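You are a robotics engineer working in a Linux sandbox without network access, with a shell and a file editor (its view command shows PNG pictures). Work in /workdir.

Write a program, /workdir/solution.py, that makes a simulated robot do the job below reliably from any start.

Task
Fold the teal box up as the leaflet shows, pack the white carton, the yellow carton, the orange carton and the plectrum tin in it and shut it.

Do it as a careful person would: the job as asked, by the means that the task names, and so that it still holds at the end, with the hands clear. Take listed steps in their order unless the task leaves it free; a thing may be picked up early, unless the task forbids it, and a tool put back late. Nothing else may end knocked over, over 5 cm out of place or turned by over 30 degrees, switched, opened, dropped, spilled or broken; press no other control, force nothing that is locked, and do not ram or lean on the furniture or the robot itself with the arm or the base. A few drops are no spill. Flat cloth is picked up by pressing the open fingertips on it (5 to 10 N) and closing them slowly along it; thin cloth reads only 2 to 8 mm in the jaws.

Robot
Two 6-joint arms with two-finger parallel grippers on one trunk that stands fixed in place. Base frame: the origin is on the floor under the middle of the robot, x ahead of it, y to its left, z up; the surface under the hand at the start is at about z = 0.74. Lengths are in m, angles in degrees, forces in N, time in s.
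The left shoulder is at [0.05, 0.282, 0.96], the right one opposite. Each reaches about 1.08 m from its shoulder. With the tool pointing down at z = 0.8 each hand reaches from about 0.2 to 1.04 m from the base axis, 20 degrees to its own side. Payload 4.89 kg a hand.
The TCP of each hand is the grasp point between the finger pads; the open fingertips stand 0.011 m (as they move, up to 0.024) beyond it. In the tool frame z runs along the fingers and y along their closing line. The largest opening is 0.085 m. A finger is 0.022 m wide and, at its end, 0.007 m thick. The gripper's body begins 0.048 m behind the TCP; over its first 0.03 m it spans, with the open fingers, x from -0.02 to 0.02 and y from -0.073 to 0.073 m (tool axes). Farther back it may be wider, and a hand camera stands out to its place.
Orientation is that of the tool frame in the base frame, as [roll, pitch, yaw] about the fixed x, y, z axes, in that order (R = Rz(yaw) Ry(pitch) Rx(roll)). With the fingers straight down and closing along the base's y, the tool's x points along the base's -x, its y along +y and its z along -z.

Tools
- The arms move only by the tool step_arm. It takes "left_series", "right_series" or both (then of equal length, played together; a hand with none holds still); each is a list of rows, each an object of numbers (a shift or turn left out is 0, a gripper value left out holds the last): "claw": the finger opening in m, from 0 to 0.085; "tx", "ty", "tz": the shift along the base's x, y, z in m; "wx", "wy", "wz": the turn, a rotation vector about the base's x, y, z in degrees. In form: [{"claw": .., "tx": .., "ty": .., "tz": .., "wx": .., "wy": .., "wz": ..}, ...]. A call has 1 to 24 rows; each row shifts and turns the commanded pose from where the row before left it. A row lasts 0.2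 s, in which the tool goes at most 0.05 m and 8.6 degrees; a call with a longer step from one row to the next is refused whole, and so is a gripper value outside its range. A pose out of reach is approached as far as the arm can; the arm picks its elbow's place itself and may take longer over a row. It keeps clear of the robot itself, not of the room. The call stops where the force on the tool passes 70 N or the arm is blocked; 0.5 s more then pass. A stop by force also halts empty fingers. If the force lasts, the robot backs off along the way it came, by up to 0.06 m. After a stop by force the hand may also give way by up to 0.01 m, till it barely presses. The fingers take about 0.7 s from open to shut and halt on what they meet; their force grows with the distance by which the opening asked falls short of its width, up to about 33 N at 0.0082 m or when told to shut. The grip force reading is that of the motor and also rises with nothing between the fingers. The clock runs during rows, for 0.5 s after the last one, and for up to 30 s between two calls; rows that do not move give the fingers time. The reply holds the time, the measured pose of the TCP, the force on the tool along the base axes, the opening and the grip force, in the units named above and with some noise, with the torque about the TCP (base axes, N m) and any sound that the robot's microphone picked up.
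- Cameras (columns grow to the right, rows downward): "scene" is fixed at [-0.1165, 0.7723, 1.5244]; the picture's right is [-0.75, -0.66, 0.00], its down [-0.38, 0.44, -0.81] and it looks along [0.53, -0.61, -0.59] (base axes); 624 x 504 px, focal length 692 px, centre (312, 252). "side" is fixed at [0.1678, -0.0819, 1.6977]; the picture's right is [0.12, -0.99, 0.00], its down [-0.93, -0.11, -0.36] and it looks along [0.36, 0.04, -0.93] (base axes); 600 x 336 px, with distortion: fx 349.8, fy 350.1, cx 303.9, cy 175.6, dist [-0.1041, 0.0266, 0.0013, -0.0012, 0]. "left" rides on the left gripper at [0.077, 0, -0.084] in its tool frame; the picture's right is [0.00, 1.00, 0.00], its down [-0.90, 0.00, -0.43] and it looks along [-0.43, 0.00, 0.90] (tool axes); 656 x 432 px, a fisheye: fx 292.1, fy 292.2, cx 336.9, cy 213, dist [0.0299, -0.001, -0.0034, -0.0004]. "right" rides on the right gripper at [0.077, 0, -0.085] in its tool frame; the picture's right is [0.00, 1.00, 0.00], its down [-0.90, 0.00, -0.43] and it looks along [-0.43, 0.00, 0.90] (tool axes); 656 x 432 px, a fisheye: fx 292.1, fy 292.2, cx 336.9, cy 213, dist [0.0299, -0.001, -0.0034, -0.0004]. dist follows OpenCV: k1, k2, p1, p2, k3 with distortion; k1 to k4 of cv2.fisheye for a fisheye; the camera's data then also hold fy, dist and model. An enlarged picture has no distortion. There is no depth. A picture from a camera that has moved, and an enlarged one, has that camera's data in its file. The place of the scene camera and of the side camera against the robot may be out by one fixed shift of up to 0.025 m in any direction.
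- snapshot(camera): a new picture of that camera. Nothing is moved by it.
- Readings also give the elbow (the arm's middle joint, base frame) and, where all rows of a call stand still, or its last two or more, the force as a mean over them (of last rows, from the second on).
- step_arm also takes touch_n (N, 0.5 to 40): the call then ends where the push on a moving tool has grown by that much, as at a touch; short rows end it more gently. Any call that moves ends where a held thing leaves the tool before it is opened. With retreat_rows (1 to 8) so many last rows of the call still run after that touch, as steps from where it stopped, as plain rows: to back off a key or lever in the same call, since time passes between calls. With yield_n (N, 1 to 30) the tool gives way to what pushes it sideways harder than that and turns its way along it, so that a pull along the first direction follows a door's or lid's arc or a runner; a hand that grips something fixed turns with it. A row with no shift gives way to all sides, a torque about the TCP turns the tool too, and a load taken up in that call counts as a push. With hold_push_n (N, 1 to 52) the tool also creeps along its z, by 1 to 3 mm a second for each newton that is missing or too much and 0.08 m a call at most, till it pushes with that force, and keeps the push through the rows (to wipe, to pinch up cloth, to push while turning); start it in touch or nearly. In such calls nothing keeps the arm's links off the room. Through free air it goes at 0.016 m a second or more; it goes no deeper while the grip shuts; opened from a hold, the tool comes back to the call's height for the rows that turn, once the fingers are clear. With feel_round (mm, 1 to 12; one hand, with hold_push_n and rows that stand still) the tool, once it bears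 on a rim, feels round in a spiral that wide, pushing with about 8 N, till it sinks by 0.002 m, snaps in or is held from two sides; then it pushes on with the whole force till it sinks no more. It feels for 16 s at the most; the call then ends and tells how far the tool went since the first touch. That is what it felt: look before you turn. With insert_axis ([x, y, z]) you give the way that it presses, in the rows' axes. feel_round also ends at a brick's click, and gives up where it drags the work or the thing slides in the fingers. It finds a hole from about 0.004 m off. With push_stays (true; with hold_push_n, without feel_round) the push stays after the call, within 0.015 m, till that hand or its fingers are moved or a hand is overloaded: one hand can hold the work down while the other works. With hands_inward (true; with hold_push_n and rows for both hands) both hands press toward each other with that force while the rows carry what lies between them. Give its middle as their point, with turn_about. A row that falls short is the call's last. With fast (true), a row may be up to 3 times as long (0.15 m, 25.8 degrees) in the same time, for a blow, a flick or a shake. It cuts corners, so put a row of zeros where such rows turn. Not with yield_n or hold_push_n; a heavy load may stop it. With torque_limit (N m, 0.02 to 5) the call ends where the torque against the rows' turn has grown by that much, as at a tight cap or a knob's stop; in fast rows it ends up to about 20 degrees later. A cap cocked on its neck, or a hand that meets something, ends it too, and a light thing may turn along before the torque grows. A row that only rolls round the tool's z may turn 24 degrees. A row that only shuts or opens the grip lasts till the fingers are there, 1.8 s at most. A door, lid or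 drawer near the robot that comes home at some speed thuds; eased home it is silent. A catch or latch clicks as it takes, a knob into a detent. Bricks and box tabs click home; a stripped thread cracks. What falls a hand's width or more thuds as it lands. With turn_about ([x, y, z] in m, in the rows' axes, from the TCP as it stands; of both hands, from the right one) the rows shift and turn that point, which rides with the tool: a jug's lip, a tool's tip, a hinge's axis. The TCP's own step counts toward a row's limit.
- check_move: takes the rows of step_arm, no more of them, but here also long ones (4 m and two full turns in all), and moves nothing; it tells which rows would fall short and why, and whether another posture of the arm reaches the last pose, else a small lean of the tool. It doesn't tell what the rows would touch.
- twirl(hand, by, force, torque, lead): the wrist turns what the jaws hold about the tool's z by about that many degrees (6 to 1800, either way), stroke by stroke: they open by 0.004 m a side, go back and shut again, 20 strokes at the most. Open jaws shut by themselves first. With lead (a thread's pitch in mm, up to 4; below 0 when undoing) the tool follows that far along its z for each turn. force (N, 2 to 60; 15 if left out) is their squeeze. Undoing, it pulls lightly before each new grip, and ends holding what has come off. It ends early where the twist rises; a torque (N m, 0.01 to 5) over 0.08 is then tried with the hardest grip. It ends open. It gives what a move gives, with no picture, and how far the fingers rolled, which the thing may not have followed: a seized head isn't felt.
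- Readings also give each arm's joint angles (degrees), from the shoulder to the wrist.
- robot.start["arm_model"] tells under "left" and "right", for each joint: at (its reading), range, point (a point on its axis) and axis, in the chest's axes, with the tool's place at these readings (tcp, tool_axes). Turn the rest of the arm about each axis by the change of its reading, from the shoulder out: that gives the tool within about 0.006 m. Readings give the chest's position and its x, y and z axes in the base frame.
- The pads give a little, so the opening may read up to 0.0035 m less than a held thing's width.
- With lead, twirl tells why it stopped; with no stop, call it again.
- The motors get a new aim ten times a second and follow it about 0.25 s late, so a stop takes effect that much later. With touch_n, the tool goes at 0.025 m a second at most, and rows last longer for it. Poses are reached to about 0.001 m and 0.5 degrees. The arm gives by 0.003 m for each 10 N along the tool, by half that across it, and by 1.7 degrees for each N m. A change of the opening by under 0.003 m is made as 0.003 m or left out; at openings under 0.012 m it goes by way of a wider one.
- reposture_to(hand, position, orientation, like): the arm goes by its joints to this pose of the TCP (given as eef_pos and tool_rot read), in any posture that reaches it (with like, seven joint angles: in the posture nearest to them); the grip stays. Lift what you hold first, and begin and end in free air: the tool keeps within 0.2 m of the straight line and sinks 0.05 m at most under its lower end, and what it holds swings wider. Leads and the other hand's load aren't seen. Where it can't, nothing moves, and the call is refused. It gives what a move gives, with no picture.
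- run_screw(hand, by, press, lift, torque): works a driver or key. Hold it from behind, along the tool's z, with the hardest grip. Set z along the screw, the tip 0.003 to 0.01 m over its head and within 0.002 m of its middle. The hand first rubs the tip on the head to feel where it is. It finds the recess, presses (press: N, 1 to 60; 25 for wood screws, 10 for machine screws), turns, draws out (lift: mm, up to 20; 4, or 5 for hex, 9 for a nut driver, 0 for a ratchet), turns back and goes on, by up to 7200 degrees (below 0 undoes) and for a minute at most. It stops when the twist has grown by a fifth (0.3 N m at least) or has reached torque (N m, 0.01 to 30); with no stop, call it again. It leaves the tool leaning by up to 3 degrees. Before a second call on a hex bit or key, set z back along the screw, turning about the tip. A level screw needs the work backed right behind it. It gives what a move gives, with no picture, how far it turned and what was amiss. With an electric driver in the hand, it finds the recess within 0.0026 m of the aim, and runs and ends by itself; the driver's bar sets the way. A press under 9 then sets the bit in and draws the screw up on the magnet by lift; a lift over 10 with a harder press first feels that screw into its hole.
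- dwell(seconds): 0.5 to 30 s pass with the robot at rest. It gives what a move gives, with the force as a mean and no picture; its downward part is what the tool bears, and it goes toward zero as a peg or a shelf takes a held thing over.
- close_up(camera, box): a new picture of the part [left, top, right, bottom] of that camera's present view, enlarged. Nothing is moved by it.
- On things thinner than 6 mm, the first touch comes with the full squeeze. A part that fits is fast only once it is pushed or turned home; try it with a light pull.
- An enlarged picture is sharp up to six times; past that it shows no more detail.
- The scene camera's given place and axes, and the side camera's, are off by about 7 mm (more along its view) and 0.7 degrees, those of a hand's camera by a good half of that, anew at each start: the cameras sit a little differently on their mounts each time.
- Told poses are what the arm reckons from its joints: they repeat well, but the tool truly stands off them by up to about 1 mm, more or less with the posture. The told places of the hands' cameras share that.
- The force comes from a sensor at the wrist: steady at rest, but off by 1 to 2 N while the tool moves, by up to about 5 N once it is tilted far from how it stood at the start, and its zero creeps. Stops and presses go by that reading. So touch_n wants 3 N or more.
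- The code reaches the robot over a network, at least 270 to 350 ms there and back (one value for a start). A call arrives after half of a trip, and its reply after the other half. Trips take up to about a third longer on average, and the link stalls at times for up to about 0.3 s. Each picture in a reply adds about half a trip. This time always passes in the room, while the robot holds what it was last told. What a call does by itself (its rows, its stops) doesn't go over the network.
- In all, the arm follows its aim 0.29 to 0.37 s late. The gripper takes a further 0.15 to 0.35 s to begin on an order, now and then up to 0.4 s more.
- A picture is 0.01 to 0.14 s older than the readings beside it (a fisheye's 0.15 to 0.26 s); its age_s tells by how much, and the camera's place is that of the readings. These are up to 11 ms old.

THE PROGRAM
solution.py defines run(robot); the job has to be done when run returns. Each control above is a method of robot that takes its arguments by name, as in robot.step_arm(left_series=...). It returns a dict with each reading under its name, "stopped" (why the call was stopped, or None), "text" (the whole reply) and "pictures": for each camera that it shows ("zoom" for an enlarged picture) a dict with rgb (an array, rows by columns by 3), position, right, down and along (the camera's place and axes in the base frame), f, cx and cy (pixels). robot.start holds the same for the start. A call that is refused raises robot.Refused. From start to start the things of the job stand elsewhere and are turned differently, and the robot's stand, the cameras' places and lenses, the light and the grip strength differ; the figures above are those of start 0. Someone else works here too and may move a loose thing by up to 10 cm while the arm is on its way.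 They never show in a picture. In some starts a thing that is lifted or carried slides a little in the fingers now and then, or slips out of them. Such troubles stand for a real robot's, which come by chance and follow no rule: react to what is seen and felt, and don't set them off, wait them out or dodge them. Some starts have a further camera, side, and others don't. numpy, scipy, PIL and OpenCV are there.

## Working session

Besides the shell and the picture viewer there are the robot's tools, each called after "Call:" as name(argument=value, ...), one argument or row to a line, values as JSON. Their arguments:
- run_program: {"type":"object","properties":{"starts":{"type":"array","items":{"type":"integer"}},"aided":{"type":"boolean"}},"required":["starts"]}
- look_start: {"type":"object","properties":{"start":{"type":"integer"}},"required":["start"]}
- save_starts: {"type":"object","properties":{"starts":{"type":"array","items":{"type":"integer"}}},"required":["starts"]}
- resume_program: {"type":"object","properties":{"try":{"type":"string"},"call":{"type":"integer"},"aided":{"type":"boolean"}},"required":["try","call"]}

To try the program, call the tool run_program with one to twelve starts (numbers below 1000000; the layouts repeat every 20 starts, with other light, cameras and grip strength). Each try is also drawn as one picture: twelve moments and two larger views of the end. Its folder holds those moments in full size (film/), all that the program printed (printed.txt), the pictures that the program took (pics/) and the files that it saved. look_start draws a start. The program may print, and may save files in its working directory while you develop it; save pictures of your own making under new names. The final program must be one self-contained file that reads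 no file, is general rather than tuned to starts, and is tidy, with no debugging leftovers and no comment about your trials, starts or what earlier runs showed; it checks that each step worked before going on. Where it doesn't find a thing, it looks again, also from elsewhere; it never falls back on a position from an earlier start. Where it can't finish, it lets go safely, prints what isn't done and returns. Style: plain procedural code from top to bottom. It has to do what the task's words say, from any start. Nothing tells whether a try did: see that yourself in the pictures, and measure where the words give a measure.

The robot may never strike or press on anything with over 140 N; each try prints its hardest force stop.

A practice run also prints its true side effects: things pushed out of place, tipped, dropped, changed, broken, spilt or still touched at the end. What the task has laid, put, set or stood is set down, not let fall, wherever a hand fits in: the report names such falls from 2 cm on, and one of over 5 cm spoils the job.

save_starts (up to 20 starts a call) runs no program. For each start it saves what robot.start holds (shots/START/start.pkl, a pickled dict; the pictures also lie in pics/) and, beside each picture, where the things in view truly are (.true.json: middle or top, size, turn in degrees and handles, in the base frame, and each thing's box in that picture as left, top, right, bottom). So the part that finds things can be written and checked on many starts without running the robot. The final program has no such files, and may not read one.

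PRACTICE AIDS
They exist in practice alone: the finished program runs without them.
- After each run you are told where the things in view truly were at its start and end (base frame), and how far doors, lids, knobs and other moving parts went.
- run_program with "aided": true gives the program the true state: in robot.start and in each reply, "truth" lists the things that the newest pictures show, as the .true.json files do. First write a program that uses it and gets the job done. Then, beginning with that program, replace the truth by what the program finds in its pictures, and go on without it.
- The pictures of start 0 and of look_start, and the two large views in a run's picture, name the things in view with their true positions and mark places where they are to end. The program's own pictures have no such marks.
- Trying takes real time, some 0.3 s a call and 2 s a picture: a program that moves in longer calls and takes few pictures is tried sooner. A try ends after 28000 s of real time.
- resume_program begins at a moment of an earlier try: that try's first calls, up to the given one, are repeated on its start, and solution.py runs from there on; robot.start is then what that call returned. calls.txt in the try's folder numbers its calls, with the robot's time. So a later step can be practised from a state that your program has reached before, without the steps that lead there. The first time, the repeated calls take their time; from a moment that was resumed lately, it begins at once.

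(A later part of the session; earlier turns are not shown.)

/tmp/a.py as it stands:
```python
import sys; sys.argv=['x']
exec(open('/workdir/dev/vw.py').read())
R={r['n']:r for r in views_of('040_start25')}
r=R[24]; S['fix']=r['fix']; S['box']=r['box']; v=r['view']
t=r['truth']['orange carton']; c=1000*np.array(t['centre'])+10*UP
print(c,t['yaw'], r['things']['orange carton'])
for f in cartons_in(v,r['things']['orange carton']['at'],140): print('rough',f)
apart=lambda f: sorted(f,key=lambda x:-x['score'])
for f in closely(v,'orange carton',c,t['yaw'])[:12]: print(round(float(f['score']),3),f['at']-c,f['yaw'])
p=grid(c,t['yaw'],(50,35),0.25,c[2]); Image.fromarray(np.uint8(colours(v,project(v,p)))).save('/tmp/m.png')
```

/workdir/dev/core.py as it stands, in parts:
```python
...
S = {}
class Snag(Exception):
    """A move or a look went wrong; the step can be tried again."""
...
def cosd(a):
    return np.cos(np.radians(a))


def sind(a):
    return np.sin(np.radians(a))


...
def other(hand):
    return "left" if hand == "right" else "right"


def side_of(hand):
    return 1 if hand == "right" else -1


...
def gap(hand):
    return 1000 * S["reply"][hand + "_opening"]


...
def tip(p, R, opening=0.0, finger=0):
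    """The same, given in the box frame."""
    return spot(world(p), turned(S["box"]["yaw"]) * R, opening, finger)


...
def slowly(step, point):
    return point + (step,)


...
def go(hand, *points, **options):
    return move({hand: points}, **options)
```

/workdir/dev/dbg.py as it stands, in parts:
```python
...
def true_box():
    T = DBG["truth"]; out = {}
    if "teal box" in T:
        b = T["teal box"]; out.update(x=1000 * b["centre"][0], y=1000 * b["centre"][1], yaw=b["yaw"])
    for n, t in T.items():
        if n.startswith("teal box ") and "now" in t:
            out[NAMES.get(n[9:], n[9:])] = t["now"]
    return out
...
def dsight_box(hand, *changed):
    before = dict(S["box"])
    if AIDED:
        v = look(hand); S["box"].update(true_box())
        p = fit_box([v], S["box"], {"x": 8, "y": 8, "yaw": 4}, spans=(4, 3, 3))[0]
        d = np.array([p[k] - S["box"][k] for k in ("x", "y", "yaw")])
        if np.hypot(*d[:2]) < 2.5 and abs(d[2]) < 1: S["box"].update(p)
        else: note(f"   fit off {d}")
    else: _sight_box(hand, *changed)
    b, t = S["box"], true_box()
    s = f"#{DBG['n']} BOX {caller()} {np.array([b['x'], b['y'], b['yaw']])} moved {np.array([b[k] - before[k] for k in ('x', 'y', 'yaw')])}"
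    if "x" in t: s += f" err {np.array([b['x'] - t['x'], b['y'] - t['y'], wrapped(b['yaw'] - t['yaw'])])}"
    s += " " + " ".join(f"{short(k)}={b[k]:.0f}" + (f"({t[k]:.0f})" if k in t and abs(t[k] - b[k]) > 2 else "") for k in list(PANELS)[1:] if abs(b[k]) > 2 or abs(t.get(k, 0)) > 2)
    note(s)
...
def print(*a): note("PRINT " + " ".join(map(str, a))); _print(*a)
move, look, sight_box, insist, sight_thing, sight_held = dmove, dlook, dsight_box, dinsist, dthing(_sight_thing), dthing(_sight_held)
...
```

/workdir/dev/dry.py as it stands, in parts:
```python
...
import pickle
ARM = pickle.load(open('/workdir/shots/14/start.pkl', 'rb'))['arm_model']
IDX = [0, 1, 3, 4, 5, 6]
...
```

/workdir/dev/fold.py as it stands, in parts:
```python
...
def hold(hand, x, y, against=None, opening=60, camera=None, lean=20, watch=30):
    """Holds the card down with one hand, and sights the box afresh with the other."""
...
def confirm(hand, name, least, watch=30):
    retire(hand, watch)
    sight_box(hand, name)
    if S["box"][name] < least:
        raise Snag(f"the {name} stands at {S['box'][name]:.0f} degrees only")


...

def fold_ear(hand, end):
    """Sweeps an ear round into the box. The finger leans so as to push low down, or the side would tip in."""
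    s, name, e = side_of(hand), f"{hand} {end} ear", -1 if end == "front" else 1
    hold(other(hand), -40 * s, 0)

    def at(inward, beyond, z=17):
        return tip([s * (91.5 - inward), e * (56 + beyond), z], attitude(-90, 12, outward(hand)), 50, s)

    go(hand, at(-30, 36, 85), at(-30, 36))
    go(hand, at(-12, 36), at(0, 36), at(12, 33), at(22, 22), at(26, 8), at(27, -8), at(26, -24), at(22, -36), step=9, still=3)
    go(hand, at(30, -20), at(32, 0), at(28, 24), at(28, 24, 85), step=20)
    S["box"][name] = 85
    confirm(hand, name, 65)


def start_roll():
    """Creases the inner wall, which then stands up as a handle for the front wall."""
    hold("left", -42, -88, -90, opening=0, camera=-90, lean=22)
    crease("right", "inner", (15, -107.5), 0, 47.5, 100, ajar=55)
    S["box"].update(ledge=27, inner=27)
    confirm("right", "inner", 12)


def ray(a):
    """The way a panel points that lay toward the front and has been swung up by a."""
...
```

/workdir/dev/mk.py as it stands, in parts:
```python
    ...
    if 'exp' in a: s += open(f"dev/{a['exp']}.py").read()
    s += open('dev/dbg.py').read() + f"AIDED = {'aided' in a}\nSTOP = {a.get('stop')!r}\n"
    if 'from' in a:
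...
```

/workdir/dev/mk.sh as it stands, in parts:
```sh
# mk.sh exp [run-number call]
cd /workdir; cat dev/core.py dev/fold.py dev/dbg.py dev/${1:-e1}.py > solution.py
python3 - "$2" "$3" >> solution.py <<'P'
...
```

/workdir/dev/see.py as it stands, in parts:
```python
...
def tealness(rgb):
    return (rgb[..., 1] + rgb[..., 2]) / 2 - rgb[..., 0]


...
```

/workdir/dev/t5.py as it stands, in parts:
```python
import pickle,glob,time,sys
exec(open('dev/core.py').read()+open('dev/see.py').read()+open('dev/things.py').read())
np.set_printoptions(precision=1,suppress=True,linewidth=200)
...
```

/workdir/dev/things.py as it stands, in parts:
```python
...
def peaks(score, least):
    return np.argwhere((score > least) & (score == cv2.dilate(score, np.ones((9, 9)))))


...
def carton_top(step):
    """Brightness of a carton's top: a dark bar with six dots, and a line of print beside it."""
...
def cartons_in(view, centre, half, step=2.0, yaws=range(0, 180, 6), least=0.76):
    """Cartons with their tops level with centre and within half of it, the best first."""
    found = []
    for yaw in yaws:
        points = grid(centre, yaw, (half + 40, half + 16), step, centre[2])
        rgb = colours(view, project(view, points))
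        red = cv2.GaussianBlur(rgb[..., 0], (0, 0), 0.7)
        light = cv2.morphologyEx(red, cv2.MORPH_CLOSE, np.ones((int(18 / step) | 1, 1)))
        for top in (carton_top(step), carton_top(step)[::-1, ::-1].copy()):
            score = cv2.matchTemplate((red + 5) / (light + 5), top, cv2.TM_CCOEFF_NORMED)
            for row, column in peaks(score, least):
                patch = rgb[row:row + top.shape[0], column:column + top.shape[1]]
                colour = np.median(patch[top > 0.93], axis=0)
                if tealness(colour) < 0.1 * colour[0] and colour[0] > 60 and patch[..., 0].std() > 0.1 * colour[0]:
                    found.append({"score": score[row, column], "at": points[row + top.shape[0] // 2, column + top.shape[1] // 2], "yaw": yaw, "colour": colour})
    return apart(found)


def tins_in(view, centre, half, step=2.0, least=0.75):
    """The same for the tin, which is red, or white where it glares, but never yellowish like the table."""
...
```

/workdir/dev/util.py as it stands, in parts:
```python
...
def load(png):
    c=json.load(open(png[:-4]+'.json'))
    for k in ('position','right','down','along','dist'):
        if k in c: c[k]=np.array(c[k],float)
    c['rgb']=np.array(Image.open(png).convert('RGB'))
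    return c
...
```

Call:
resume_program(
  try="040_start20",
  call=71,
  aided=true,
)

```text
start 20: the program ran to its end; ended at 177 s after 20 calls; force stops 0; side effects: none; picture: runs/042_start20/film.png
truly, at the start (base frame, m): teal box middle [0.498, 0.055, 0.742], turned -99.0 degrees; white carton middle [0.418, 0.225, 0.75], turned 33.0 degrees; teal box inside top [0.5, 0.055, 0.743], turned -99.0 degrees; yellow carton middle [0.521, 0.242, 0.75], turned -2.0 degrees; orange carton middle [0.574, -0.253, 0.75], turned 80.0 degrees; plectrum tin middle [0.453, -0.338, 0.748], turned 120.0 degrees; teal box left lid wing middle [0.673, 0.132, 0.742], turned to 0.0 degrees (shut 90.0, open 0.0); teal box left back ear middle [0.596, 0.155, 0.742], turned to 0.0 degrees (shut 90.0, open 0.0); teal box left side middle [0.516, 0.168, 0.742], turned to -0.0 degrees (shut 90.0, open 0.0); teal box right back ear middle [0.56, -0.07, 0.742], turned to 0.0 degrees (shut 90.0, open 0.0); teal box right lid wing middle [0.641, -0.072, 0.742], turned to 0.0 degrees (shut 90.0, open 0.0); teal box lid middle [0.654, 0.03, 0.742], turned to 0.0 degrees (shut 90.0, open 0.0); teal box back wall middle [0.579, 0.043, 0.742], turned to 0.0 degrees (shut 90.0, open 0.0); teal box left front ear middle [0.433, 0.181, 0.742], turned to -0.0 degrees (shut 90.0, open 0.0); teal box lid flap middle [0.726, 0.019, 0.741], turned to 0.0 degrees (shut 90.0, open 0.0); teal box right side middle [0.48, -0.057, 0.742], turned to -0.0 degrees (shut 90.0, open 0.0)
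truly, at the end (base frame, m): teal box middle [0.524, 0.007, 0.742], turned -96.0 degrees; white carton middle [0.378, 0.25, 0.75], turned 0.0 degrees; teal box inside top [0.525, 0.007, 0.743], turned -96.0 degrees; yellow carton middle [0.521, 0.242, 0.75], turned -2.0 degrees; orange carton middle [0.574, -0.253, 0.75], turned 80.0 degrees; plectrum tin middle [0.453, -0.338, 0.748], turned 120.0 degrees; teal box left front ear middle [0.451, 0.11, 0.764], turned to 1.9 degrees (shut 90.0, open 0.0); teal box right side middle [0.513, -0.087, 0.764], turned to 81.4 degrees (shut 90.0, open 0.0); teal box left side middle [0.534, 0.102, 0.764], turned to 81.3 degrees (shut 90.0, open 0.0); teal box right back ear middle [0.594, -0.096, 0.764], turned to -0.5 degrees (shut 90.0, open 0.0); teal box right front ear middle [0.429, -0.078, 0.764], turned to -0.5 degrees (shut 90.0, open 0.0); teal box left back ear middle [0.615, 0.093, 0.764], turned to -1.4 degrees (shut 90.0, open 0.0); teal box right lid wing middle [0.672, -0.113, 0.742], turned to 0.0 degrees (shut 90.0, open 0.0); teal box front wall middle [0.442, 0.017, 0.742], turned to 0.3 degrees (shut 90.0, open 0.0); teal box left lid wing middle [0.695, 0.092, 0.742], turned to 0.0 degrees (shut 90.0, open 0.0); teal box wall top middle [0.417, 0.019, 0.742], turned to 1.0 degrees (shut 90.0, open 0.0)
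truly, parts that move: teal box left lid wing turns from 90 (shut) to 0 (open) degrees: 0 at the start, 0 to 0 on the way, 0 at the end; teal box left back ear turns from 90 (shut) to 0 (open) degrees: 0 at the start, -1.5 to 0 on the way, -1.4 at the end; teal box left side turns from 90 (shut) to 0 (open) degrees: -0 at the start, -0 to 118 on the way, 81.3 at the end; teal box right back ear turns from 90 (shut) to 0 (open) degrees: 0 at the start, -0.6 to 0 on the way, -0.5 at the end; teal box right lid wing turns from 90 (shut) to 0 (open) degrees: 0 at the start, 0 to 0 on the way, 0 at the end; teal box lid turns from 90 (shut) to 0 (open) degrees: 0 at the start, 0 to 0 on the way, 0 at the end; teal box back wall turns from 90 (shut) to 0 (open) degrees: 0 at the start, 0 to 2 on the way, 0 at the end; teal box left front ear turns from 90 (shut) to 0 (open) degrees: -0 at the start, -0.5 to 15.7 on the way, 1.9 at the end
The job is not done: x
```

```bash
cd /workdir && cut -c1-220 runs/042_start20/log.txt
```

```text
== 5 fold the left front ear
#72 t=151.9 retire<hold l [-152.2   21.8  159.8] err [-0.8 -0.9 -0.3] F [ 0.3  0.  -0.7] o 60.5 | hold [ 1.8 -1.2 29. ] 
#73 BOX hold<fold_ear [518.9   7.3 -92.8] moved [-0.3 -0.2 -0. ] err [0.9 0.3 0.2] LS=81 RS=81
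#74 t=156.1 fold_ear<insist l [-146.   -92.1   11.9] err [ 0.  -0.1  0. ] F [ 0.2  0.2 -0.4] o 50.4 | hold [ 1.6 -2.5 30.5] 
#75 t=157.4 fold_ear<insist l [-128.2  -92.2   12.4] err [-0.1 -0.2  0.5] F [-0.4  0.5 -0.2] o 50.4 | hold [ 1.9 -1.4 29.9] 
#76 <> x=518.0 y=8.0 yaw=-93.0 LFE=7.1 RS=81.4 LS=83.6
#77 t=159.4 fold_ear<insist l [-116.3  -92.3   12. ] err [-0.2 -0.3  0.1] F [-3.2 -0.1 -0.5] o 50.4 | hold [ 1.6 -1.6 29.8] 
#78 <> x=518.0 y=8.0 yaw=-93.0 LFE=15.4 RS=81.4 LS=97.0
#79 t=161.1 fold_ear<insist l [-111.5  -92.    12.5] err [-1.4 -1.   0.4] F [-3.5 -2.4  1.9] o 51.5 | hold [ 1.8 -1.4 29.8] 
#80 <> x=518.0 y=8.0 yaw=-93.0 LFE=15.5 RS=81.4 LS=97.0
#81 t=162.8 fold_ear<insist l [-105.6  -91.    12.3] err [-1.6 -2.   0.2] F [-6.3 -5.7  0.3] o 51.5 | hold [ 2.  -1.8 30.5] 
#82 <> x=518.0 y=7.0 yaw=-93.0 LFE=15.5 RS=81.4 LS=100.5 front=-1.2
#83 t=164.6 fold_ear<insist l [-95.9 -80.8  13. ] err [-1.8 -2.7  0.6] F [-7.4 -7.7  1.6] o 52.9 | hold [ 2.5 -3.6 32.7] 
#84 <> x=519.0 y=7.0 yaw=-93.0 LFE=15.7 RS=81.4 LS=112.6 front=-5.4 back=1.6 ledge=1.3 inner=2.5
#85 t=167.1 fold_ear<insist l [-91.2 -65.8  13. ] err [-1.1 -1.7  0.4] F [-5.5 -6.5  2.9] o 54.0 | hold [ 2.1 -1.4 29.9] 
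#86 <> x=519.0 y=7.0 yaw=-93.0 LFE=15.1 RS=81.4 LS=116.5 front=-6.4 back=1.9 ledge=1.7 inner=3.0 LBE=-1.3
#87 t=169.0 fold_ear<insist l [-89.9 -51.8  13. ] err [-0.8 -3.7  0.3] F [ -5.5 -12.7   3. ] o 54.4 | hold [ 2.2  3.  27.8] 
#88 <> x=526.0 y=6.0 yaw=-95.0 LFE=14.4 RS=81.4 LS=118.0 front=-6.7 back=2.0 ledge=1.5 inner=3.2 LBE=-1.5
PRINT The job is not done: x
#89 t=172.3 stand_aside<stand_back l [-269.   -33.7  190.1] err [-0.4 -0.3  0.1] F [ 0.6 -0.1 -0.6] o 36.4 | hold [ 3.4  5.5 28.7] 
#91 t=177.2 stand_aside<stand_back r [272.   -7.2 190. ] err [ 1.4 -0.6 -0. ] F [-0.6  0.4  0.2] o 36.0 
```

```bash
cd /workdir && python3 - <<'EOF'
import pickle
st=pickle.load(open(sorted(__import__('glob').glob('shots/*/start.pkl'))[0],'rb'))
for j in st['arm_model']['left']['joints'] if isinstance(st['arm_model']['left'],dict) and 'joints' in st['arm_model']['left'] else [st['arm_model']['left']]: print(str(j)[:600])
s=open('dev/fold.py').read()
a=s.index('def fold_ear('); b=s.index('def start_roll(')
s=s[:a]+'''def fold_ear(hand, end):
    """Pinches an ear and turns it round into the box. The side is kept leaning out, so the ear clears the creases."""
    s, name, e = side_of(hand), f"{hand} {end} ear", -1 if end == "front" else 1

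    def pinch(angle, opening, height=22):
        up = np.array([s * cosd(side), 0, sind(side)])
        along = cosd(angle) * np.array([0, e, 0]) + sind(angle) * np.cross(up, [0, s, 0])
        R = Rot.from_matrix(np.column_stack([-along, np.cross(up, along), -up]))
        return tip([91.5 * s, 56 * e, 1.5] + height * up + 38 * along, R, opening)

    hold(other(hand), -40 * s, 0)
    side, first = S["box"][hand + " side"], S["box"][name]
    go(hand, pinch(first, 30, 90), pinch(first, 30, 55), slowly(12, pinch(first, 30)))
    go(hand, pinch(first, 0), still=1)
    if gap(hand) < 1:
        raise Snag("the ear is not between the fingers")
    go(hand, *[pinch(a, 0) for a in [*np.linspace(first, 150, 16)[1:], 150, 150, 150, 135, 120, 105, 90]])
    go(hand, pinch(90, 24), still=1)
    go(hand, pinch(90, 24, 90), step=20)
    S["box"][name] = 85
    confirm(hand, name, 65)


'''+s[b:]
open('dev/fold.py','w').write(s)
EOF
cat dev/dry.py
```

```text
{'at': [4.24, -4.49, 0.0, 105.54, 101.09, 90.0, 4.26], 'range': [[-170.0, 170.0], [-95.0, 112.0], [0.0, 0.0], [2.0, 164.0], [-66.0, 273.0], [-170.0, 170.0], [-175.0, 175.0]], 'point': [[0.06, 0.42, 0.0], [0.0498, 0.2824, 0.0], [0.0498, 0.2824, 0.0], [0.0263, 0.4155, 0.4237], [0.41, 0.387, 0.3485], [0.4006, 0.2604, 0.3485], [0.5004, 0.253, 0.2486]], 'axis': [[0.0, 0.0, -1.0], [0.074, 0.9973, 0.0], [0.0, 0.0, 0.0], [0.074, 0.9973, 0.0], [-0.074, -0.9973, 0.0], [0.9973, -0.074, 0.0006], [-0.0006, 0.0, 1.0]], 'slides': [False, False, False, False, False, False, False], 'tcp': [0.5005, 0.253, 0.106
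"""Dry run of solution.py with a kinematic stand-in: reports hand-hand clearance per call."""
import sys, runpy, os, numpy as np
from scipy.spatial.transform import Rotation as Rot
from scipy.spatial import cKDTree
def boxpts(x, y, z, d=5):
    g = [np.linspace(a, b, max(2, int((b - a) / d) + 1)) for a, b in (x, y, z)]
    P = np.stack(np.meshgrid(*g, indexing='ij'), -1)
    m = np.ones(P.shape[:3], bool); m[1:-1, 1:-1, 1:-1] = False
    return P[m]
def model(o):
    r = np.sqrt(57.15**2 - (o / 2 - 5.2)**2) - 32.9; dz = r - 24; parts = {}
    for s in (-1, 1):
        P = [boxpts((-11, 11), (o/2, o/2 + 6.5), (-13 + dz, 24 + dz)), boxpts((-7, 7), (o/2, o/2 + 13), (-20 + dz, 18 + dz))]
        parts[f'finger{s}'] = np.vstack(P) * [1, s, 1]
        k = 30 + o / 2; L = 61 + 12 * o / 85
        P = [boxpts((-14 - 4 * t, 14 + 4 * t), (0 if t > .3 else o / 2, k + (L - k) * t), (z - 2, z + 2)) for t in np.linspace(0, 1, 9) for z in [(-18 + dz) * (1 - t) + (-58 + dz / 2) * t]]
        P.append(boxpts((-18, 18), (0, L), (-70, -58)))
        parts[f'link{s}'] = np.vstack(P) * [1, s, 1]
    a = np.radians(np.arange(0, 360, 8))
    parts['body'] = np.vstack([np.c_[R * np.cos(a), R * np.sin(a), a * 0 + z] for z in np.arange(-300, -75, 6) for R in [38 if z > -165 else 46]])
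    parts['camera'] = np.vstack([boxpts((58, 98), (-20, 20), (-114, -76)), boxpts((35, 70), (-10, 10), (-135, -105))])
    parts['smallbox'] = boxpts((-56, -30), (-22, 22), (-120, -78))
    return np.vstack(list(parts.values())), sum([[k] * len(v) for k, v in parts.items()], [])
cache = {}
import pickle
ARM = pickle.load(open('/workdir/shots/14/start.pkl', 'rb'))['arm_model']
IDX = [0, 1, 3, 4, 5, 6]
def fk(h, q):
    m = ARM[h]; R = np.eye(3); t = np.zeros(3); P = []; A = []
    for j, i in enumerate(IDX):
        a = np.array(m['axis'][i]); a /= np.linalg.norm(a); p = np.array(m['point'][i])
        P.append(R @ p + t); A.append(R @ a)
        Q = Rot.from_rotvec(a * np.radians(q[j] - m['at'][i])).as_matrix()
        t = t + R @ (p - Q @ p); R = R @ Q
    up = np.array([0, 0, 0.96])
    return R @ np.array(m['tcp']) + t + up, R @ np.array(m['tool_axes']).T, np.array(P) + up, np.array(A)
def ik(h, q, p, R, n=25):
    q = np.array(q, float)
    for _ in range(n):
        x, M, P, A = fk(h, q)
        e = np.r_[p - x, 0.3 * Rot.from_matrix(R @ M.T).as_rotvec()]
        if np.abs(e).max() < 3e-4: break
        J = np.vstack([np.cross(A, x - P).T, 0.3 * A.T])
        d = np.degrees(J.T @ np.linalg.solve(J @ J.T + 1e-4 * np.eye(6), e))
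        q += d * min(1, 20 / np.abs(d).max()); q[2] = max(q[2], 2)
    return q, np.abs(e).max(), P
def capsules(h, P, x):
    pts = []
    for a, b, r in ((P[2], P[3], .045), (P[3], P[4], .046), (P[4], P[5], .046)):
        pts += [np.r_[a + (b - a) * t, r] for t in np.linspace(0, 1, 12)]
    ax = (P[5] - x) / np.linalg.norm(P[5] - x)
    pts += [np.r_[x + ax * t, .045] for t in np.linspace(.17, .27, 6)]
    return np.array(pts)
OFF = {}
class Refused(Exception): pass
class Fake:
    Refused = Refused
    def __init__(s):
        s.p = {'left': np.array([500., 250, 1066]), 'right': np.array([520., -200, 1070])}
        s.R = {h: Rot.from_euler('xyz', [180, 0, 180], degrees=True) for h in s.p}; s.o = {h: 85. for h in s.p}; s.q = {h: np.array(ARM[h]['at'])[IDX] for h in s.p}; s.t = 0; s.n = 0
        s.start = s.reply(); s.start['pictures'] = {}
    def reply(s, stopped=None):
        r = {'t': round(s.t, 1), 'stopped': stopped, 'text': ''}
        for h in s.p:
            r.update({h + '_eef_pos': s.p[h] / 1000, h + '_tool_rot': s.R[h].as_euler('xyz', degrees=True), h + '_opening': max(s.o[h], 0) / 1000, h + '_ft_force': [0, 0, 0], h + '_gripper_force': 0})
        return r
    def pts(s, h):
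        k = int(round(s.o[h] / 5) * 5)
        if k not in cache: cache[k] = model(k)
        return s.R[h].apply(cache[k][0]) + s.p[h], cache[k][1]
    def dwell(s, seconds): s.t += seconds; return s.reply()
    def step_arm(s, left_series=None, right_series=None, **k):
        rows = {h: r for h, r in (('left', left_series), ('right', right_series)) if r}; best = (999,); stop = None; warn = {}
        for h in rows: s.p[h] = s.p[h] + OFF.pop(h, 0)
        n = len(next(iter(rows.values()))); assert 1 <= n <= 24
        for i in range(n):
            for h, r in rows.items():
                r = r[i]; d = np.array([r.get(a, 0) for a in ('tx', 'ty', 'tz')]); w = np.array([r.get(a, 0) for a in ('wx', 'wy', 'wz')])
                assert np.linalg.norm(d) <= 0.05001 * (3 if k.get('fast') else 1), r
                s.p[h] = s.p[h] + 1000 * d; s.R[h] = Rot.from_rotvec(w, degrees=True) * s.R[h]; s.o[h] = 1000 * r.get('claw', s.o[h] / 1000)
                if k.get('touch_n') and s.pts(h)[0][:, 2].min() < 739: stop = 'as much as was asked'
                P = s.pts(h)[0]; c = (FOOT + 0.51 * (P[:, 2] - 740) - P[:, 0])[P[:, 2] < 1010]
                if len(c) and c.min() < min(20, warn.get('leaflet', 99)): warn['leaflet'] = round(c.min())
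            s.t += 0.2; caps = {}
            for h in s.p:
                s.q[h], e, P = ik(h, s.q[h], s.p[h] / 1000, s.R[h].as_matrix())
                rng = np.array(ARM[h]['range'])[IDX]; margin = np.minimum(s.q[h] - rng[:, 0], rng[:, 1] - s.q[h])
                if h in rows and i > 0 and (e > 1e-3 or margin.min() < 10): warn[h] = f'{h} REACH err {e * 1000:.0f} q {s.q[h].round()}'
                caps[h] = capsules(h, P, s.p[h] / 1000)
            a, b = caps.values()
            gap = 1000 * (np.linalg.norm(a[:, None, :3] - b[None, :, :3], axis=2) - a[:, None, 3] - b[None, :, 3]).min()
            if gap < min(25, warn.get('gap', 99)): warn['gap'] = round(gap)
            (A, na), (B, nb) = s.pts('left'), s.pts('right')
            d, j = cKDTree(A).query(B, distance_upper_bound=40); m = d.argmin()
            if d[m] < best[0]: best = (round(d[m]), f'row {i + 1}/{n}', 'L ' + na[j[m]], 'R ' + nb[m])
            if stop: break
        if k.get('push_stays'):
            for h in rows: OFF[h] = 0.45 * k['hold_push_n'] * np.array(k['insert_axis'])
        s.t += 1; s.n += 1
        if best[0] < LIM or warn:
            f = sys._getframe(); st = []
            while f: 
                if f.f_code.co_filename.endswith('solution.py') and f.f_code.co_name not in ('move', 'go', 'insist', 'run'): st.append(f'{f.f_code.co_name}:{f.f_lineno}')
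                f = f.f_back
            print(s.n, best if best[0] < LIM else '', warn or '', ' < '.join(st[:2]))
        return s.reply(stop)
LIM = float(sys.argv[1]); EDGE, FOOT, Y = map(float, sys.argv[2:5])
os.chdir('/tmp')
g = runpy.run_path('/workdir/solution.py'); G = g['run'].__globals__; S = G['S']
G['sight_box'] = lambda *a, **k: None; G['pushed_back'] = lambda *a: 14; G['sight_thing'] = lambda *a: 0
G['sight_held'] = lambda h, n: {'at': G['fingertips'](h) + [0, 0, 12], 'yaw': 0}
_gap = G['gap']; G['gap'] = lambda h: 9 if sys._getframe(1).f_code.co_name in ('raise_front', 'roll_front', 'raise_back') else _gap(h)
def survey():
    S['box'].update(x=EDGE + 200, y=40, yaw=float(sys.argv[5]) if len(sys.argv) > 5 else -70); S['table'] = dict(edge=EDGE, leaflet=FOOT, left=600, right=-600)
    S['things'] = {n: dict(at=np.array([EDGE + x, y, 760]), yaw=a) for n, x, y, a in zip(G['CARTONS'] + (G['TIN'],), (130, 290, 290, 140), (230, 330, -300, -170), (30, 80, -40, 0))}
G['survey'] = survey
_way = G['in_the_way']; G['in_the_way'] = lambda y: _way(y) if y == Y else [0] * 9
f = Fake()
g['run'](f); print('calls', f.n, 'time', round(f.t))
```

```bash
cd /workdir && sed -i "s/('raise_front', 'roll_front', 'raise_back')/('raise_front', 'roll_front', 'raise_back', 'fold_ear')/" dev/dry.py && python3 dev/mk.py final && (python3 dev/dry.py 15 240 710 -50 80 & python3 dev/dry.py 15 390 920 50 -100 > /tmp/d2; wait; echo; cat /tmp/d2)
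```

```text
79 (12, 'row 9/9', 'L link-1', 'R link-1')  prise:582 < crease:613
80 (12, 'row 2/5', 'L link-1', 'R link-1')  prise:583 < crease:613
81 (12, 'row 2/5', 'L link-1', 'R link-1')  prise:587 < crease:613
82 (12, 'row 1/9', 'L link-1', 'R link-1')  prise:594 < crease:613
83 (14, 'row 1/4', 'L link-1', 'R link-1')  prise:597 < crease:613
84 (12, 'row 4/17', 'L link-1', 'R link-1')  bend:605 < crease:614
85 (13, 'row 1/6', 'L body', 'R smallbox')  bend:606 < crease:614
100 (10, 'row 3/5', 'L smallbox', 'R link1')  roll_front:700 < fold_tray:1005
257 (9, 'row 8/8', 'L link-1', 'R smallbox')  shut_lid:787
258 (9, 'row 1/10', 'L link-1', 'R smallbox')  shut_lid:788
259 (9, 'row 5/9', 'L link-1', 'R smallbox')  shut_lid:789
260 (9, 'row 1/7', 'L link-1', 'R smallbox')  stand_aside:496 < shut_lid:790
The box is folded, packed and shut.
calls 264 time 702

44  {'left': 'left REACH err 0 q [  14.   22.  126.  149.   83. -166.]'} fold_ear:637 < fold_tray:1002
45  {'left': 'left REACH err 0 q [  14.   21.  126.  149.   83. -166.]'} fold_ear:638 < fold_tray:1002
64 (12, 'row 9/9', 'L link-1', 'R link-1')  prise:582 < crease:613
65 (12, 'row 2/5', 'L link-1', 'R link-1')  prise:583 < crease:613
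66 (12, 'row 2/5', 'L link-1', 'R link-1')  prise:587 < crease:613
67 (12, 'row 1/9', 'L link-1', 'R link-1')  prise:594 < crease:613
68 (14, 'row 1/4', 'L link-1', 'R link-1')  prise:597 < crease:613
69 (12, 'row 4/17', 'L link-1', 'R link-1')  bend:605 < crease:614
70 (13, 'row 1/6', 'L body', 'R smallbox')  bend:606 < crease:614
85 (10, 'row 3/5', 'L smallbox', 'R link1')  roll_front:700 < fold_tray:1005
236 (9, 'row 8/8', 'L link-1', 'R smallbox')  shut_lid:787
237 (9, 'row 1/10', 'L link-1', 'R smallbox')  shut_lid:788
238 (9, 'row 5/9', 'L link-1', 'R smallbox')  shut_lid:789
239 (9, 'row 1/7', 'L link-1', 'R smallbox')  stand_aside:496 < shut_lid:790
The box is folded, packed and shut.
calls 243 time 642
```

```bash
cd /workdir && python3 - <<'EOF'
s=open('dev/things.py').read()
old=s[s.index("        light = cv2.morphologyEx(red"):s.index("    return apart(found)\n\n\ndef tins_in")]
new='''        flat = (red + 5) / (cv2.morphologyEx(red, cv2.MORPH_CLOSE, np.ones((int(18 / step) | 1, 1))) + 5)
        for top in (carton_top(step), carton_top(step)[::-1, ::-1].copy()):
            score = cv2.matchTemplate(flat, top, cv2.TM_CCOEFF_NORMED)
            for row, column in peaks(score, least):
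                part = np.s_[row:row + top.shape[0], column:column + top.shape[1]]
                colour = np.median(rgb[part][top > 0.93], axis=0)
                lettering = flat[part][abs(top - 0.7).mean(1) < 0.1, int(9 / step):-int(9 / step)].std(1).mean()
                if tealness(colour) < 0.1 * colour[0] and colour[0] > 60 and red[part].std() > 0.1 * colour[0]:
                    found.append({"score": score[row, column] + lettering, "at": points[row + top.shape[0] // 2, column + top.shape[1] // 2],
                                  "yaw": yaw, "colour": colour})
'''
s=s.replace(old,new); open('dev/things.py','w').write(s)
EOF
cat >> /tmp/a.py <<'EOF'
for st in (2,.5): print(abs(carton_top(st)-.7).mean(1).round(2)[:int(14/st)])
EOF
sed -i 's/\[:12\]/[:8]/' /tmp/a.py; python3 /tmp/a.py; python3 dev/mk.py aided from=040_start20:4
```

```text
[ 476. -152.  760.] -92.0 {'score': np.float32(0.9257947), 'at': array([ 477.5, -152.5,  760.4]), 'yaw': np.float64(87.0), 'colour': array([211.8, 144.3,  68.7], dtype=float32), 'pallor': np.float32(0.5298961), 'hue': np.float32(0.5688599)}
rough {'score': np.float32(0.9650497), 'at': array([ 477.5, -152.5,  760.4]), 'yaw': 90, 'colour': array([217.5, 166.6, 100.8], dtype=float32)}
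1.083 [0.5 0.5 0. ] -92.0
1.077 [0.6 1.  0. ] -93.5
1.065 [0.5 0.5 0. ] -90.5
1.049 [0.6 1.  0. ] -95.0
1.024 [0.5 0.5 0. ] -89.0
1.01 [12.5  0.1  0. ] -92.0
1.002 [12.5  0.2  0. ] -93.5
0.996 [0.6 0.9 0. ] -96.5
[0.3 0.3 0.1 0.1 0.1 0.1 0.3]
[0.3 0.3 0.3 0.3 0.2 0.2 0.2 0.1 0.1 0.1 0.1 0.1 0.1 0.1 0.1 0.1 0.1 0.1 0.1 0.2 0.2 0.2 0.3 0.3 0.3 0.2 0.2 0.1]
040_start20 call 71 t 150.0 ['71 150.3 s snapshot']
```

Call:
resume_program(
  try="040_start20",
  call=71,
  aided=true,
)

```text
start 20: the program ran to its end; ended at 344 s after 85 calls; force stops 0; side effects: none; picture: runs/043_start20/film.png
truly, at the start (base frame, m): teal box middle [0.498, 0.055, 0.742], turned -99.0 degrees; white carton middle [0.418, 0.225, 0.75], turned 33.0 degrees; teal box inside top [0.5, 0.055, 0.743], turned -99.0 degrees; yellow carton middle [0.521, 0.242, 0.75], turned -2.0 degrees; orange carton middle [0.574, -0.253, 0.75], turned 80.0 degrees; plectrum tin middle [0.453, -0.338, 0.748], turned 120.0 degrees; teal box left lid wing middle [0.673, 0.132, 0.742], turned to 0.0 degrees (shut 90.0, open 0.0); teal box left back ear middle [0.596, 0.155, 0.742], turned to 0.0 degrees (shut 90.0, open 0.0); teal box left side middle [0.516, 0.168, 0.742], turned to -0.0 degrees (shut 90.0, open 0.0); teal box right back ear middle [0.56, -0.07, 0.742], turned to 0.0 degrees (shut 90.0, open 0.0); teal box right lid wing middle [0.641, -0.072, 0.742], turned to 0.0 degrees (shut 90.0, open 0.0); teal box lid middle [0.654, 0.03, 0.742], turned to 0.0 degrees (shut 90.0, open 0.0); teal box back wall middle [0.579, 0.043, 0.742], turned to 0.0 degrees (shut 90.0, open 0.0); teal box left front ear middle [0.433, 0.181, 0.742], turned to -0.0 degrees (shut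 90.0, open 0.0); teal box lid flap middle [0.726, 0.019, 0.741], turned to 0.0 degrees (shut 90.0, open 0.0); teal box right side middle [0.48, -0.057, 0.742], turned to -0.0 degrees (shut 90.0, open 0.0)
truly, at the end (base frame, m): teal box middle [0.516, -0.005, 0.742], turned -90.0 degrees; white carton middle [0.378, 0.25, 0.75], turned 0.0 degrees; teal box inside top [0.518, -0.005, 0.743], turned -90.0 degrees; yellow carton middle [0.521, 0.242, 0.75], turned -2.0 degrees; orange carton middle [0.574, -0.253, 0.75], turned 80.0 degrees; plectrum tin middle [0.453, -0.338, 0.748], turned 120.0 degrees; teal box left side middle [0.516, 0.091, 0.764], turned to 79.4 degrees (shut 90.0, open 0.0); teal box right side middle [0.517, -0.1, 0.764], turned to 81.7 degrees (shut 90.0, open 0.0); teal box left front ear middle [0.452, 0.064, 0.769], turned to 72.9 degrees (shut 90.0, open 0.0); teal box left back ear middle [0.597, 0.091, 0.764], turned to -0.5 degrees (shut 90.0, open 0.0); teal box right back ear middle [0.598, -0.1, 0.764], turned to -0.5 degrees (shut 90.0, open 0.0); teal box right front ear middle [0.454, -0.072, 0.768], turned to 75.9 degrees (shut 90.0, open 0.0); teal box left lid wing middle [0.677, 0.099, 0.742], turned to 0.0 degrees (shut 90.0, open 0.0); teal box right lid wing middle [0.678, -0.108, 0.742], turned to 0.0 degrees (shut 90.0, open 0.0); teal box front wall middle [0.435, -0.005, 0.742], turned to -0.0 degrees (shut 90.0, open 0.0); teal box inner wall middle [0.39, -0.005, 0.76], turned to 6.0 degrees (shut 90.0, open 0.0)
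truly, parts that move: teal box left lid wing turns from 90 (shut) to 0 (open) degrees: 0 at the start, 0 to 0 on the way, 0 at the end; teal box left back ear turns from 90 (shut) to 0 (open) degrees: 0 at the start, -0.5 to 0 on the way, -0.5 at the end; teal box left side turns from 90 (shut) to 0 (open) degrees: -0 at the start, -0 to 81.6 on the way, 79.4 at the end; teal box right back ear turns from 90 (shut) to 0 (open) degrees: 0 at the start, -0.6 to 0 on the way, -0.5 at the end; teal box right lid wing turns from 90 (shut) to 0 (open) degrees: 0 at the start, 0 to 0 on the way, 0 at the end; teal box lid turns from 90 (shut) to 0 (open) degrees: 0 at the start, 0 to 0 on the way, 0 at the end; teal box back wall turns from 90 (shut) to 0 (open) degrees: 0 at the start, 0 to 0 on the way, -0 at the end; teal box left front ear turns from 90 (shut) to 0 (open) degrees: -0 at the start, -0.8 to 120 on the way, 72.9 at the end
Trying again to crease the inner wall: the inner stands at 6 degrees only
Trying again to crease the inner wall: the edge of the card got away
Trying again to crease the inner wall: the edge of the card got away
Trying again to crease the inner wall: the edge of the card got away
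The job is not done: could not crease the inner wall
```

```bash
cd /workdir && cut -c1-190 runs/043_start20/log.txt | grep -v stand_aside | head -48
```

```text
== 5 fold the left front ear
#72 t=151.9 retire<hold l [-152.2   21.8  159.8] err [-0.8 -0.9 -0.3] F [-0.   0.1 -0.7] o 60.5 | hold [ 1.8 -1.5 29. ] 
#73 BOX hold<fold_ear [518.9   7.3 -92.8] moved [-0.3 -0.2 -0. ] err [0.9 0.3 0.2] LS=81 RS=81
#74 t=156.7 fold_ear<insist l [-94.9 -94.4  23. ] err [ 0.3 -0.5 -0.2] F [ 0.2 -0.1 -0.7] o 30.2 | hold [ 1.9 -1.7 30. ] 
#75 t=158.8 fold_ear<insist l [-95.  -94.8  22.6] err [ 0.2 -0.8 -0.5] F [-1.3 -3.1  3.2] o 3.2 | hold [ 2.1 -1.6 30.1] 
#77 t=168.9 fold_ear<insist l [-57.4 -56.8  28.2] err [ 0.  -0.7 -0.6] F [-1.9 -0.4 -2.2] o 3.2 | hold [ 1.5 -1.2 29.6] 
#78 t=170.9 fold_ear<insist l [-57.3 -57.1  28.7] err [-0.1 -1.  -0.3] F [-0.   0.3 -0.9] o 24.1 | hold [ 1.4 -1.3 29.8] 
#79 t=172.6 fold_ear<insist l [-68.  -56.5  96. ] err [-0.5 -0.4 -0.2] F [-0.   0.4 -0.7] o 24.1 | hold [ 1.3 -0.8 29. ] 
#80 t=174.6 retire<confirm l [-151.7   21.9  160.3] err [-0.4 -0.6  0.3] F [-0.   0.4 -0.7] o 60.1 | hold [ 2.4 -2.  30.2] 
#81 BOX confirm<fold_ear [519.4   7.9 -92.9] moved [ 0.5  0.6 -0.1] err [ 1.4 -0.1  0.1] LS=79 LFE=76 RS=81
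== 6 fold the right front ear
#83 t=178.5 retire<hold r [148.   37.  159.8] err [-0.3 -0.7 -0.2] F [-0.3 -0.5  0. ] o 60.1 
#84 t=181.5 press_on<hold l [-40.1  -0.6   6.8] err [-0.1 -0.7 -0.3] F [0.3 0.5 0.1] o 60.1 
#85 t=183.4 press_on<hold l [-39.9  -0.8   6. ] err [ 0.5 -0.9 -2.3] F [ 0.6 -1.2 22.8] o 64.8 
#86 BOX hold<fold_ear [518.6   7.  -92.6] moved [-0.8 -0.9  0.4] err [ 0.6 -1.   0.4] LS=79 LFE=73 RS=81
#87 t=188.1 fold_ear<insist r [ 94.7 -95.   23.1] err [-0.4 -1.  -0.1] F [-0.1  0.2  0.4] o 29.9 | hold [ 1.  -1.9 30.3] 
#88 t=190.1 fold_ear<insist r [ 94.4 -94.5  22.6] err [-0.7 -0.5 -0.5] F [-0.5  0.8  0.2] o 2.9 | hold [ 0.6 -2.1 30.4] 
#90 t=200.4 fold_ear<insist r [ 55.8 -56.5  29. ] err [-1.3 -0.5  0.2] F [-3.   1.4 -0.8] o 3.2 | hold [ 1.3 -1.9 30.4] 
#91 t=202.4 fold_ear<insist r [ 56.  -56.8  29.6] err [-1.2 -0.9  0.7] F [ 0.3 -0.2  0.7] o 24.1 | hold [ 1.2 -1.9 30. ] 
#92 t=204.2 fold_ear<insist r [ 66.4 -57.1  97. ] err [-0.9 -1.1  0.8] F [0.3 0.4 0.7] o 24.1 | hold [ 1.  -1.8 30.1] 
#93 t=206.4 retire<confirm r [147.9  36.3 160.1] err [-0.7 -0.4  0.1] F [-0.7 -0.7  1.1] o 60.1 | hold [ 1.2 -2.3 30.3] 
#94 BOX confirm<fold_ear [518.6   6.6 -92.8] moved [-0.  -0.3 -0.2] err [ 0.6 -1.4  0.2] LS=79 LFE=73 RS=79 RFE=76
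== 7 crease the inner wall
#95 t=208.3 retire<hold r [147.2  36.6 160. ] err [-1.2 -0.7  0. ] F [-0.7 -0.7  0.8] o 60.1 | hold [ 0.9 -2.1 30.3] 
#97 t=214.4 press_on<hold l [-41.5 -87.6   6.6] err [ 0.6  0.3 -0.8] F [-0.2  0.8 -0.5] o 0.0 
#98 t=216.4 press_on<hold l [-41.7 -88.8   2.7] err [ 0.  -1.  -4.8] F [-2.7  2.6 20.8] o 0.0 
#99 BOX hold<start_roll [518.6   6.9 -92.8] moved [ 0.   0.3 -0. ] err [ 0.6 -1.1  0.2] LS=79 LFE=73 RS=79 RFE=76
#100 t=219.7 prise<crease r [  13.5 -144.8    8.6] err [-1.6 -0.5  0.5] F [ 0.8  0.7 -0.2] o 36.0 | hold [-2.3  5.7 30. ] 
#101 t=221.5 prise<crease r [  14.  -144.8    4.4] err [0. 0. 0.] F [1.  0.7 0.1] o 36.0 | hold [-3.   6.  30.1] STOP stopped in row 4 (right hand): the force on the tool changed by as much 
#102 t=223.5 prise<crease r [  14.7 -134.3    4.4] err [-0.3 -3.6  0.4] F [  1.5 -12.    4.3] o 38.5 | hold [-2.9  6.5 29.4] 
#103 t=226.3 prise<crease r [  14.9 -117.2   40.4] err [-0.2 -3.8  2. ] F [  1.8 -11.4   8. ] o 38.5 | hold [-2.7  6.9 29.1] 
#104 t=228.1 prise<crease r [  14.7 -143.8   37. ] err [-0.2  0.5 -0.5] F [0.6 0.6 0.3] o 36.0 | hold [-2.5  6.4 29.3] 
#105 t=232.4 bend<crease r [ 15.  -86.7  38. ] err [ 0.  -1.2 -0.6] F [ 0.8 -5.5  0.2] o 37.1 | hold [-2.2  6.9 29.6] 
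#106 t=234.6 bend<crease r [  14.9 -127.    77.8] err [-0.1  0.8 -0.3] F [ 0.5  1.3 -0.6] o 36.0 | hold [-1.   9.6 28.3] 
#107 t=237.0 retire<confirm r [148.2  38.6 159.9] err [-0.1  1.3 -0.1] F [-0.4 -0.7  0.9] o 60.1 | hold [-1.6  8.3 29.1] 
#108 BOX confirm<start_roll [521.8   9.9 -90.7] moved [3.2 3.  2.2] err [-0.2 -0.1  0.3] ledge=38 inner=6 LS=79 LFE=73 RS=79 RFE=76
PRINT Trying again to crease the inner wall: the inner stands at 6 degrees only
#112 t=249.1 settle<hold r [96.7  0.7 27.4] err [-1.4  0.7 -0.6] F [0.3 0.1 0.9] o 36.0 
#113 t=250.4 settle<hold r [96.5  0.6 27.6] err [-1.5  0.6 -0.3] F [ 0.4 -0.2  1.2] o 2.9 
#114 t=251.8 settle<hold r [97.4  0.3 27.7] err [-0.6  0.3 -0.2] F [0.  0.6 0.2] o 2.9 
#115 t=253.4 settle<hold r [97.2  0.1 27. ] err [-0.8  0.1 -1. ] F [-0.1  0.   0.6] o 36.0 
#116 t=257.2 retire<settle r [149.1  30.5 158.4] err [-0.9  0.5 -1.7] F [-0.5 -0.8  0.4] o 60.1 
#117 BOX settle<hold [518.4  -6.2 -90. ] moved [-1.6 -6.2 -0. ] err [ 0.4 -0.2 -0. ] ledge=38 inner=6 LS=79 LFE=73 RS=82 RFE=76
#118 t=259.1 retire<hold r [149.1  31.1 158.9] err [-0.8  0.9 -1.2] F [ 0.  -0.3  1. ] o 60.1 
#119 t=262.6 press_on<hold l [-41.7 -87.7   6.8] err [ 0.3  0.3 -0.6] F [-0.   0.8 -0.5] o 0.0 
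#120 t=264.6 press_on<hold l [-42.1 -88.3   2.9] err [-0.3 -0.6 -4.6] F [-2.4  2.6 20. ] o 0.0 
#121 BOX hold<start_roll [518.4  -6.3 -90. ] moved [ 0.  -0.   0.1] err [ 0.4 -0.3  0. ] ledge=38 inner=6 LS=79 LFE=73 RS=82 RFE=76
#122 t=267.9 prise<crease r [  14.1 -144.7    8. ] err [-0.9 -0.4 -0.1] F [0.3 0.7 2.9] o 36.0 | hold [-2.1  3.9 31.2] 
```

```bash
cd /workdir && python3 - <<'EOF'
s=open('dev/fold.py').read()
s=s.replace('''    go(hand, *[pinch(a, 0) for a in [*np.linspace(first, 150, 16)[1:], 150, 150, 150, 135, 120, 105, 90]])
    go(hand, pinch(90, 24), still=1)
    go(hand, pinch(90, 24, 90), step=20)
''','''    go(hand, *[pinch(a, 0) for a in np.linspace(first, 153, 21)[1:]], still=10)
    go(hand, *[pinch(a, 0) for a in np.linspace(153, 90, 9)[1:]], pinch(90, 24), still=2)
    go(hand, pinch(90, 24, 90), step=20)
''')
s=s.replace('''confirm("right", "inner", 12)''','''confirm("right", "inner", 16)''')
open('dev/fold.py','w').write(s)
s=open('dev/dbg.py').read()
s=s.replace('''        v = look(hand); S["box"].update(true_box())
''','''        v = look(hand); t = true_box(); S["box"].update(t)
        if "ledge" in t and "inner" in t: S["box"]["ledge"] = S["box"]["inner"] = (t["ledge"] + t["inner"]) / 2
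''')
open('dev/dbg.py','w').write(s)
EOF
python3 dev/mk.py aided from=040_start20:4
```

```text
040_start20 call 71 t 150.0 ['71 150.3 s snapshot']
```

Call:
resume_program(
  try="040_start20",
  call=71,
  aided=true,
)

```text
start 20: the program ran to its end; ended at 832 s after 300 calls; force stops 1, the hardest at 73 N; side effects: po box lid is still touched; picture: runs/044_start20/film.png
truly, at the start (base frame, m): teal box middle [0.498, 0.055, 0.742], turned -99.0 degrees; white carton middle [0.418, 0.225, 0.75], turned 33.0 degrees; teal box inside top [0.5, 0.055, 0.743], turned -99.0 degrees; yellow carton middle [0.521, 0.242, 0.75], turned -2.0 degrees; orange carton middle [0.574, -0.253, 0.75], turned 80.0 degrees; plectrum tin middle [0.453, -0.338, 0.748], turned 120.0 degrees; teal box left lid wing middle [0.673, 0.132, 0.742], turned to 0.0 degrees (shut 90.0, open 0.0); teal box left back ear middle [0.596, 0.155, 0.742], turned to 0.0 degrees (shut 90.0, open 0.0); teal box left side middle [0.516, 0.168, 0.742], turned to -0.0 degrees (shut 90.0, open 0.0); teal box right back ear middle [0.56, -0.07, 0.742], turned to 0.0 degrees (shut 90.0, open 0.0); teal box right lid wing middle [0.641, -0.072, 0.742], turned to 0.0 degrees (shut 90.0, open 0.0); teal box lid middle [0.654, 0.03, 0.742], turned to 0.0 degrees (shut 90.0, open 0.0); teal box back wall middle [0.579, 0.043, 0.742], turned to 0.0 degrees (shut 90.0, open 0.0); teal box left front ear middle [0.433, 0.181, 0.742], turned to -0.0 degrees (shut 90.0, open 0.0); teal box lid flap middle [0.726, 0.019, 0.741], turned to 0.0 degrees (shut 90.0, open 0.0); teal box right side middle [0.48, -0.057, 0.742], turned to -0.0 degrees (shut 90.0, open 0.0)
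truly, at the end (base frame, m): teal box middle [0.496, -0.02, 0.741], turned -113.0 degrees; white carton middle [0.52, 0.042, 0.753], turned -19.0 degrees; teal box inside top [0.497, -0.02, 0.743], turned -113.0 degrees; yellow carton middle [0.509, 0.004, 0.753], turned -21.0 degrees; orange carton middle [0.487, -0.025, 0.753], turned -24.0 degrees; plectrum tin middle [0.479, -0.071, 0.751], turned -170.0 degrees; teal box lid flap middle [0.513, -0.027, 0.886], turned to -5.8 degrees (shut 90.0, open 0.0); teal box right lid wing middle [0.499, -0.117, 0.818], turned to 83.6 degrees (shut 90.0, open 0.0); teal box lid middle [0.547, -0.041, 0.824], turned to 66.9 degrees (shut 90.0, open 0.0); teal box right back ear middle [0.519, -0.103, 0.766], turned to 93.6 degrees (shut 90.0, open 0.0); teal box right side middle [0.459, -0.106, 0.764], turned to 85.1 degrees (shut 90.0, open 0.0); teal box back wall middle [0.562, -0.048, 0.76], turned to 55.4 degrees (shut 90.0, open 0.0); teal box right front ear middle [0.418, -0.057, 0.766], turned to 86.9 degrees (shut 90.0, open 0.0); teal box inner wall middle [0.423, 0.011, 0.791], turned to 70.4 degrees (shut 90.0, open 0.0); teal box left lid wing middle [0.567, 0.045, 0.818], turned to 88.3 degrees (shut 90.0, open 0.0); teal box left back ear middle [0.573, 0.02, 0.765], turned to 89.4 degrees (shut 90.0, open 0.0)
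truly, parts that move: teal box left lid wing turns from 90 (shut) to 0 (open) degrees: 0 at the start, 0 to 164.6 on the way, 88.3 at the end; teal box left back ear turns from 90 (shut) to 0 (open) degrees: 0 at the start, -0.5 to 152 on the way, 89.4 at the end; teal box left side turns from 90 (shut) to 0 (open) degrees: -0 at the start, -0 to 92.2 on the way, 88 at the end; teal box right back ear turns from 90 (shut) to 0 (open) degrees: 0 at the start, -1.2 to 151.9 on the way, 93.6 at the end; teal box right lid wing turns from 90 (shut) to 0 (open) degrees: 0 at the start, 0 to 165.1 on the way, 83.6 at the end; teal box lid turns from 90 (shut) to 0 (open) degrees: 0 at the start, -0.1 to 89.6 on the way, 66.9 at the end; teal box back wall turns from 90 (shut) to 0 (open) degrees: 0 at the start, -0.4 to 83.5 on the way, 55.4 at the end; teal box left front ear turns from 90 (shut) to 0 (open) degrees: -0 at the start, -0.5 to 152 on the way, 94.2 at the end
Trying again to shut the lid: the lid stands at 48 degrees only
Trying again to shut the lid: the lid stands at 42 degrees only
Trying again to shut the lid: stopped in row 4 (right hand): the force on the tool passed its limit at 73 N (the readings are from after the stop); the commanded pose is now the measured one
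The job is not done: row 1 steps farther than a row can; nothing moved
```

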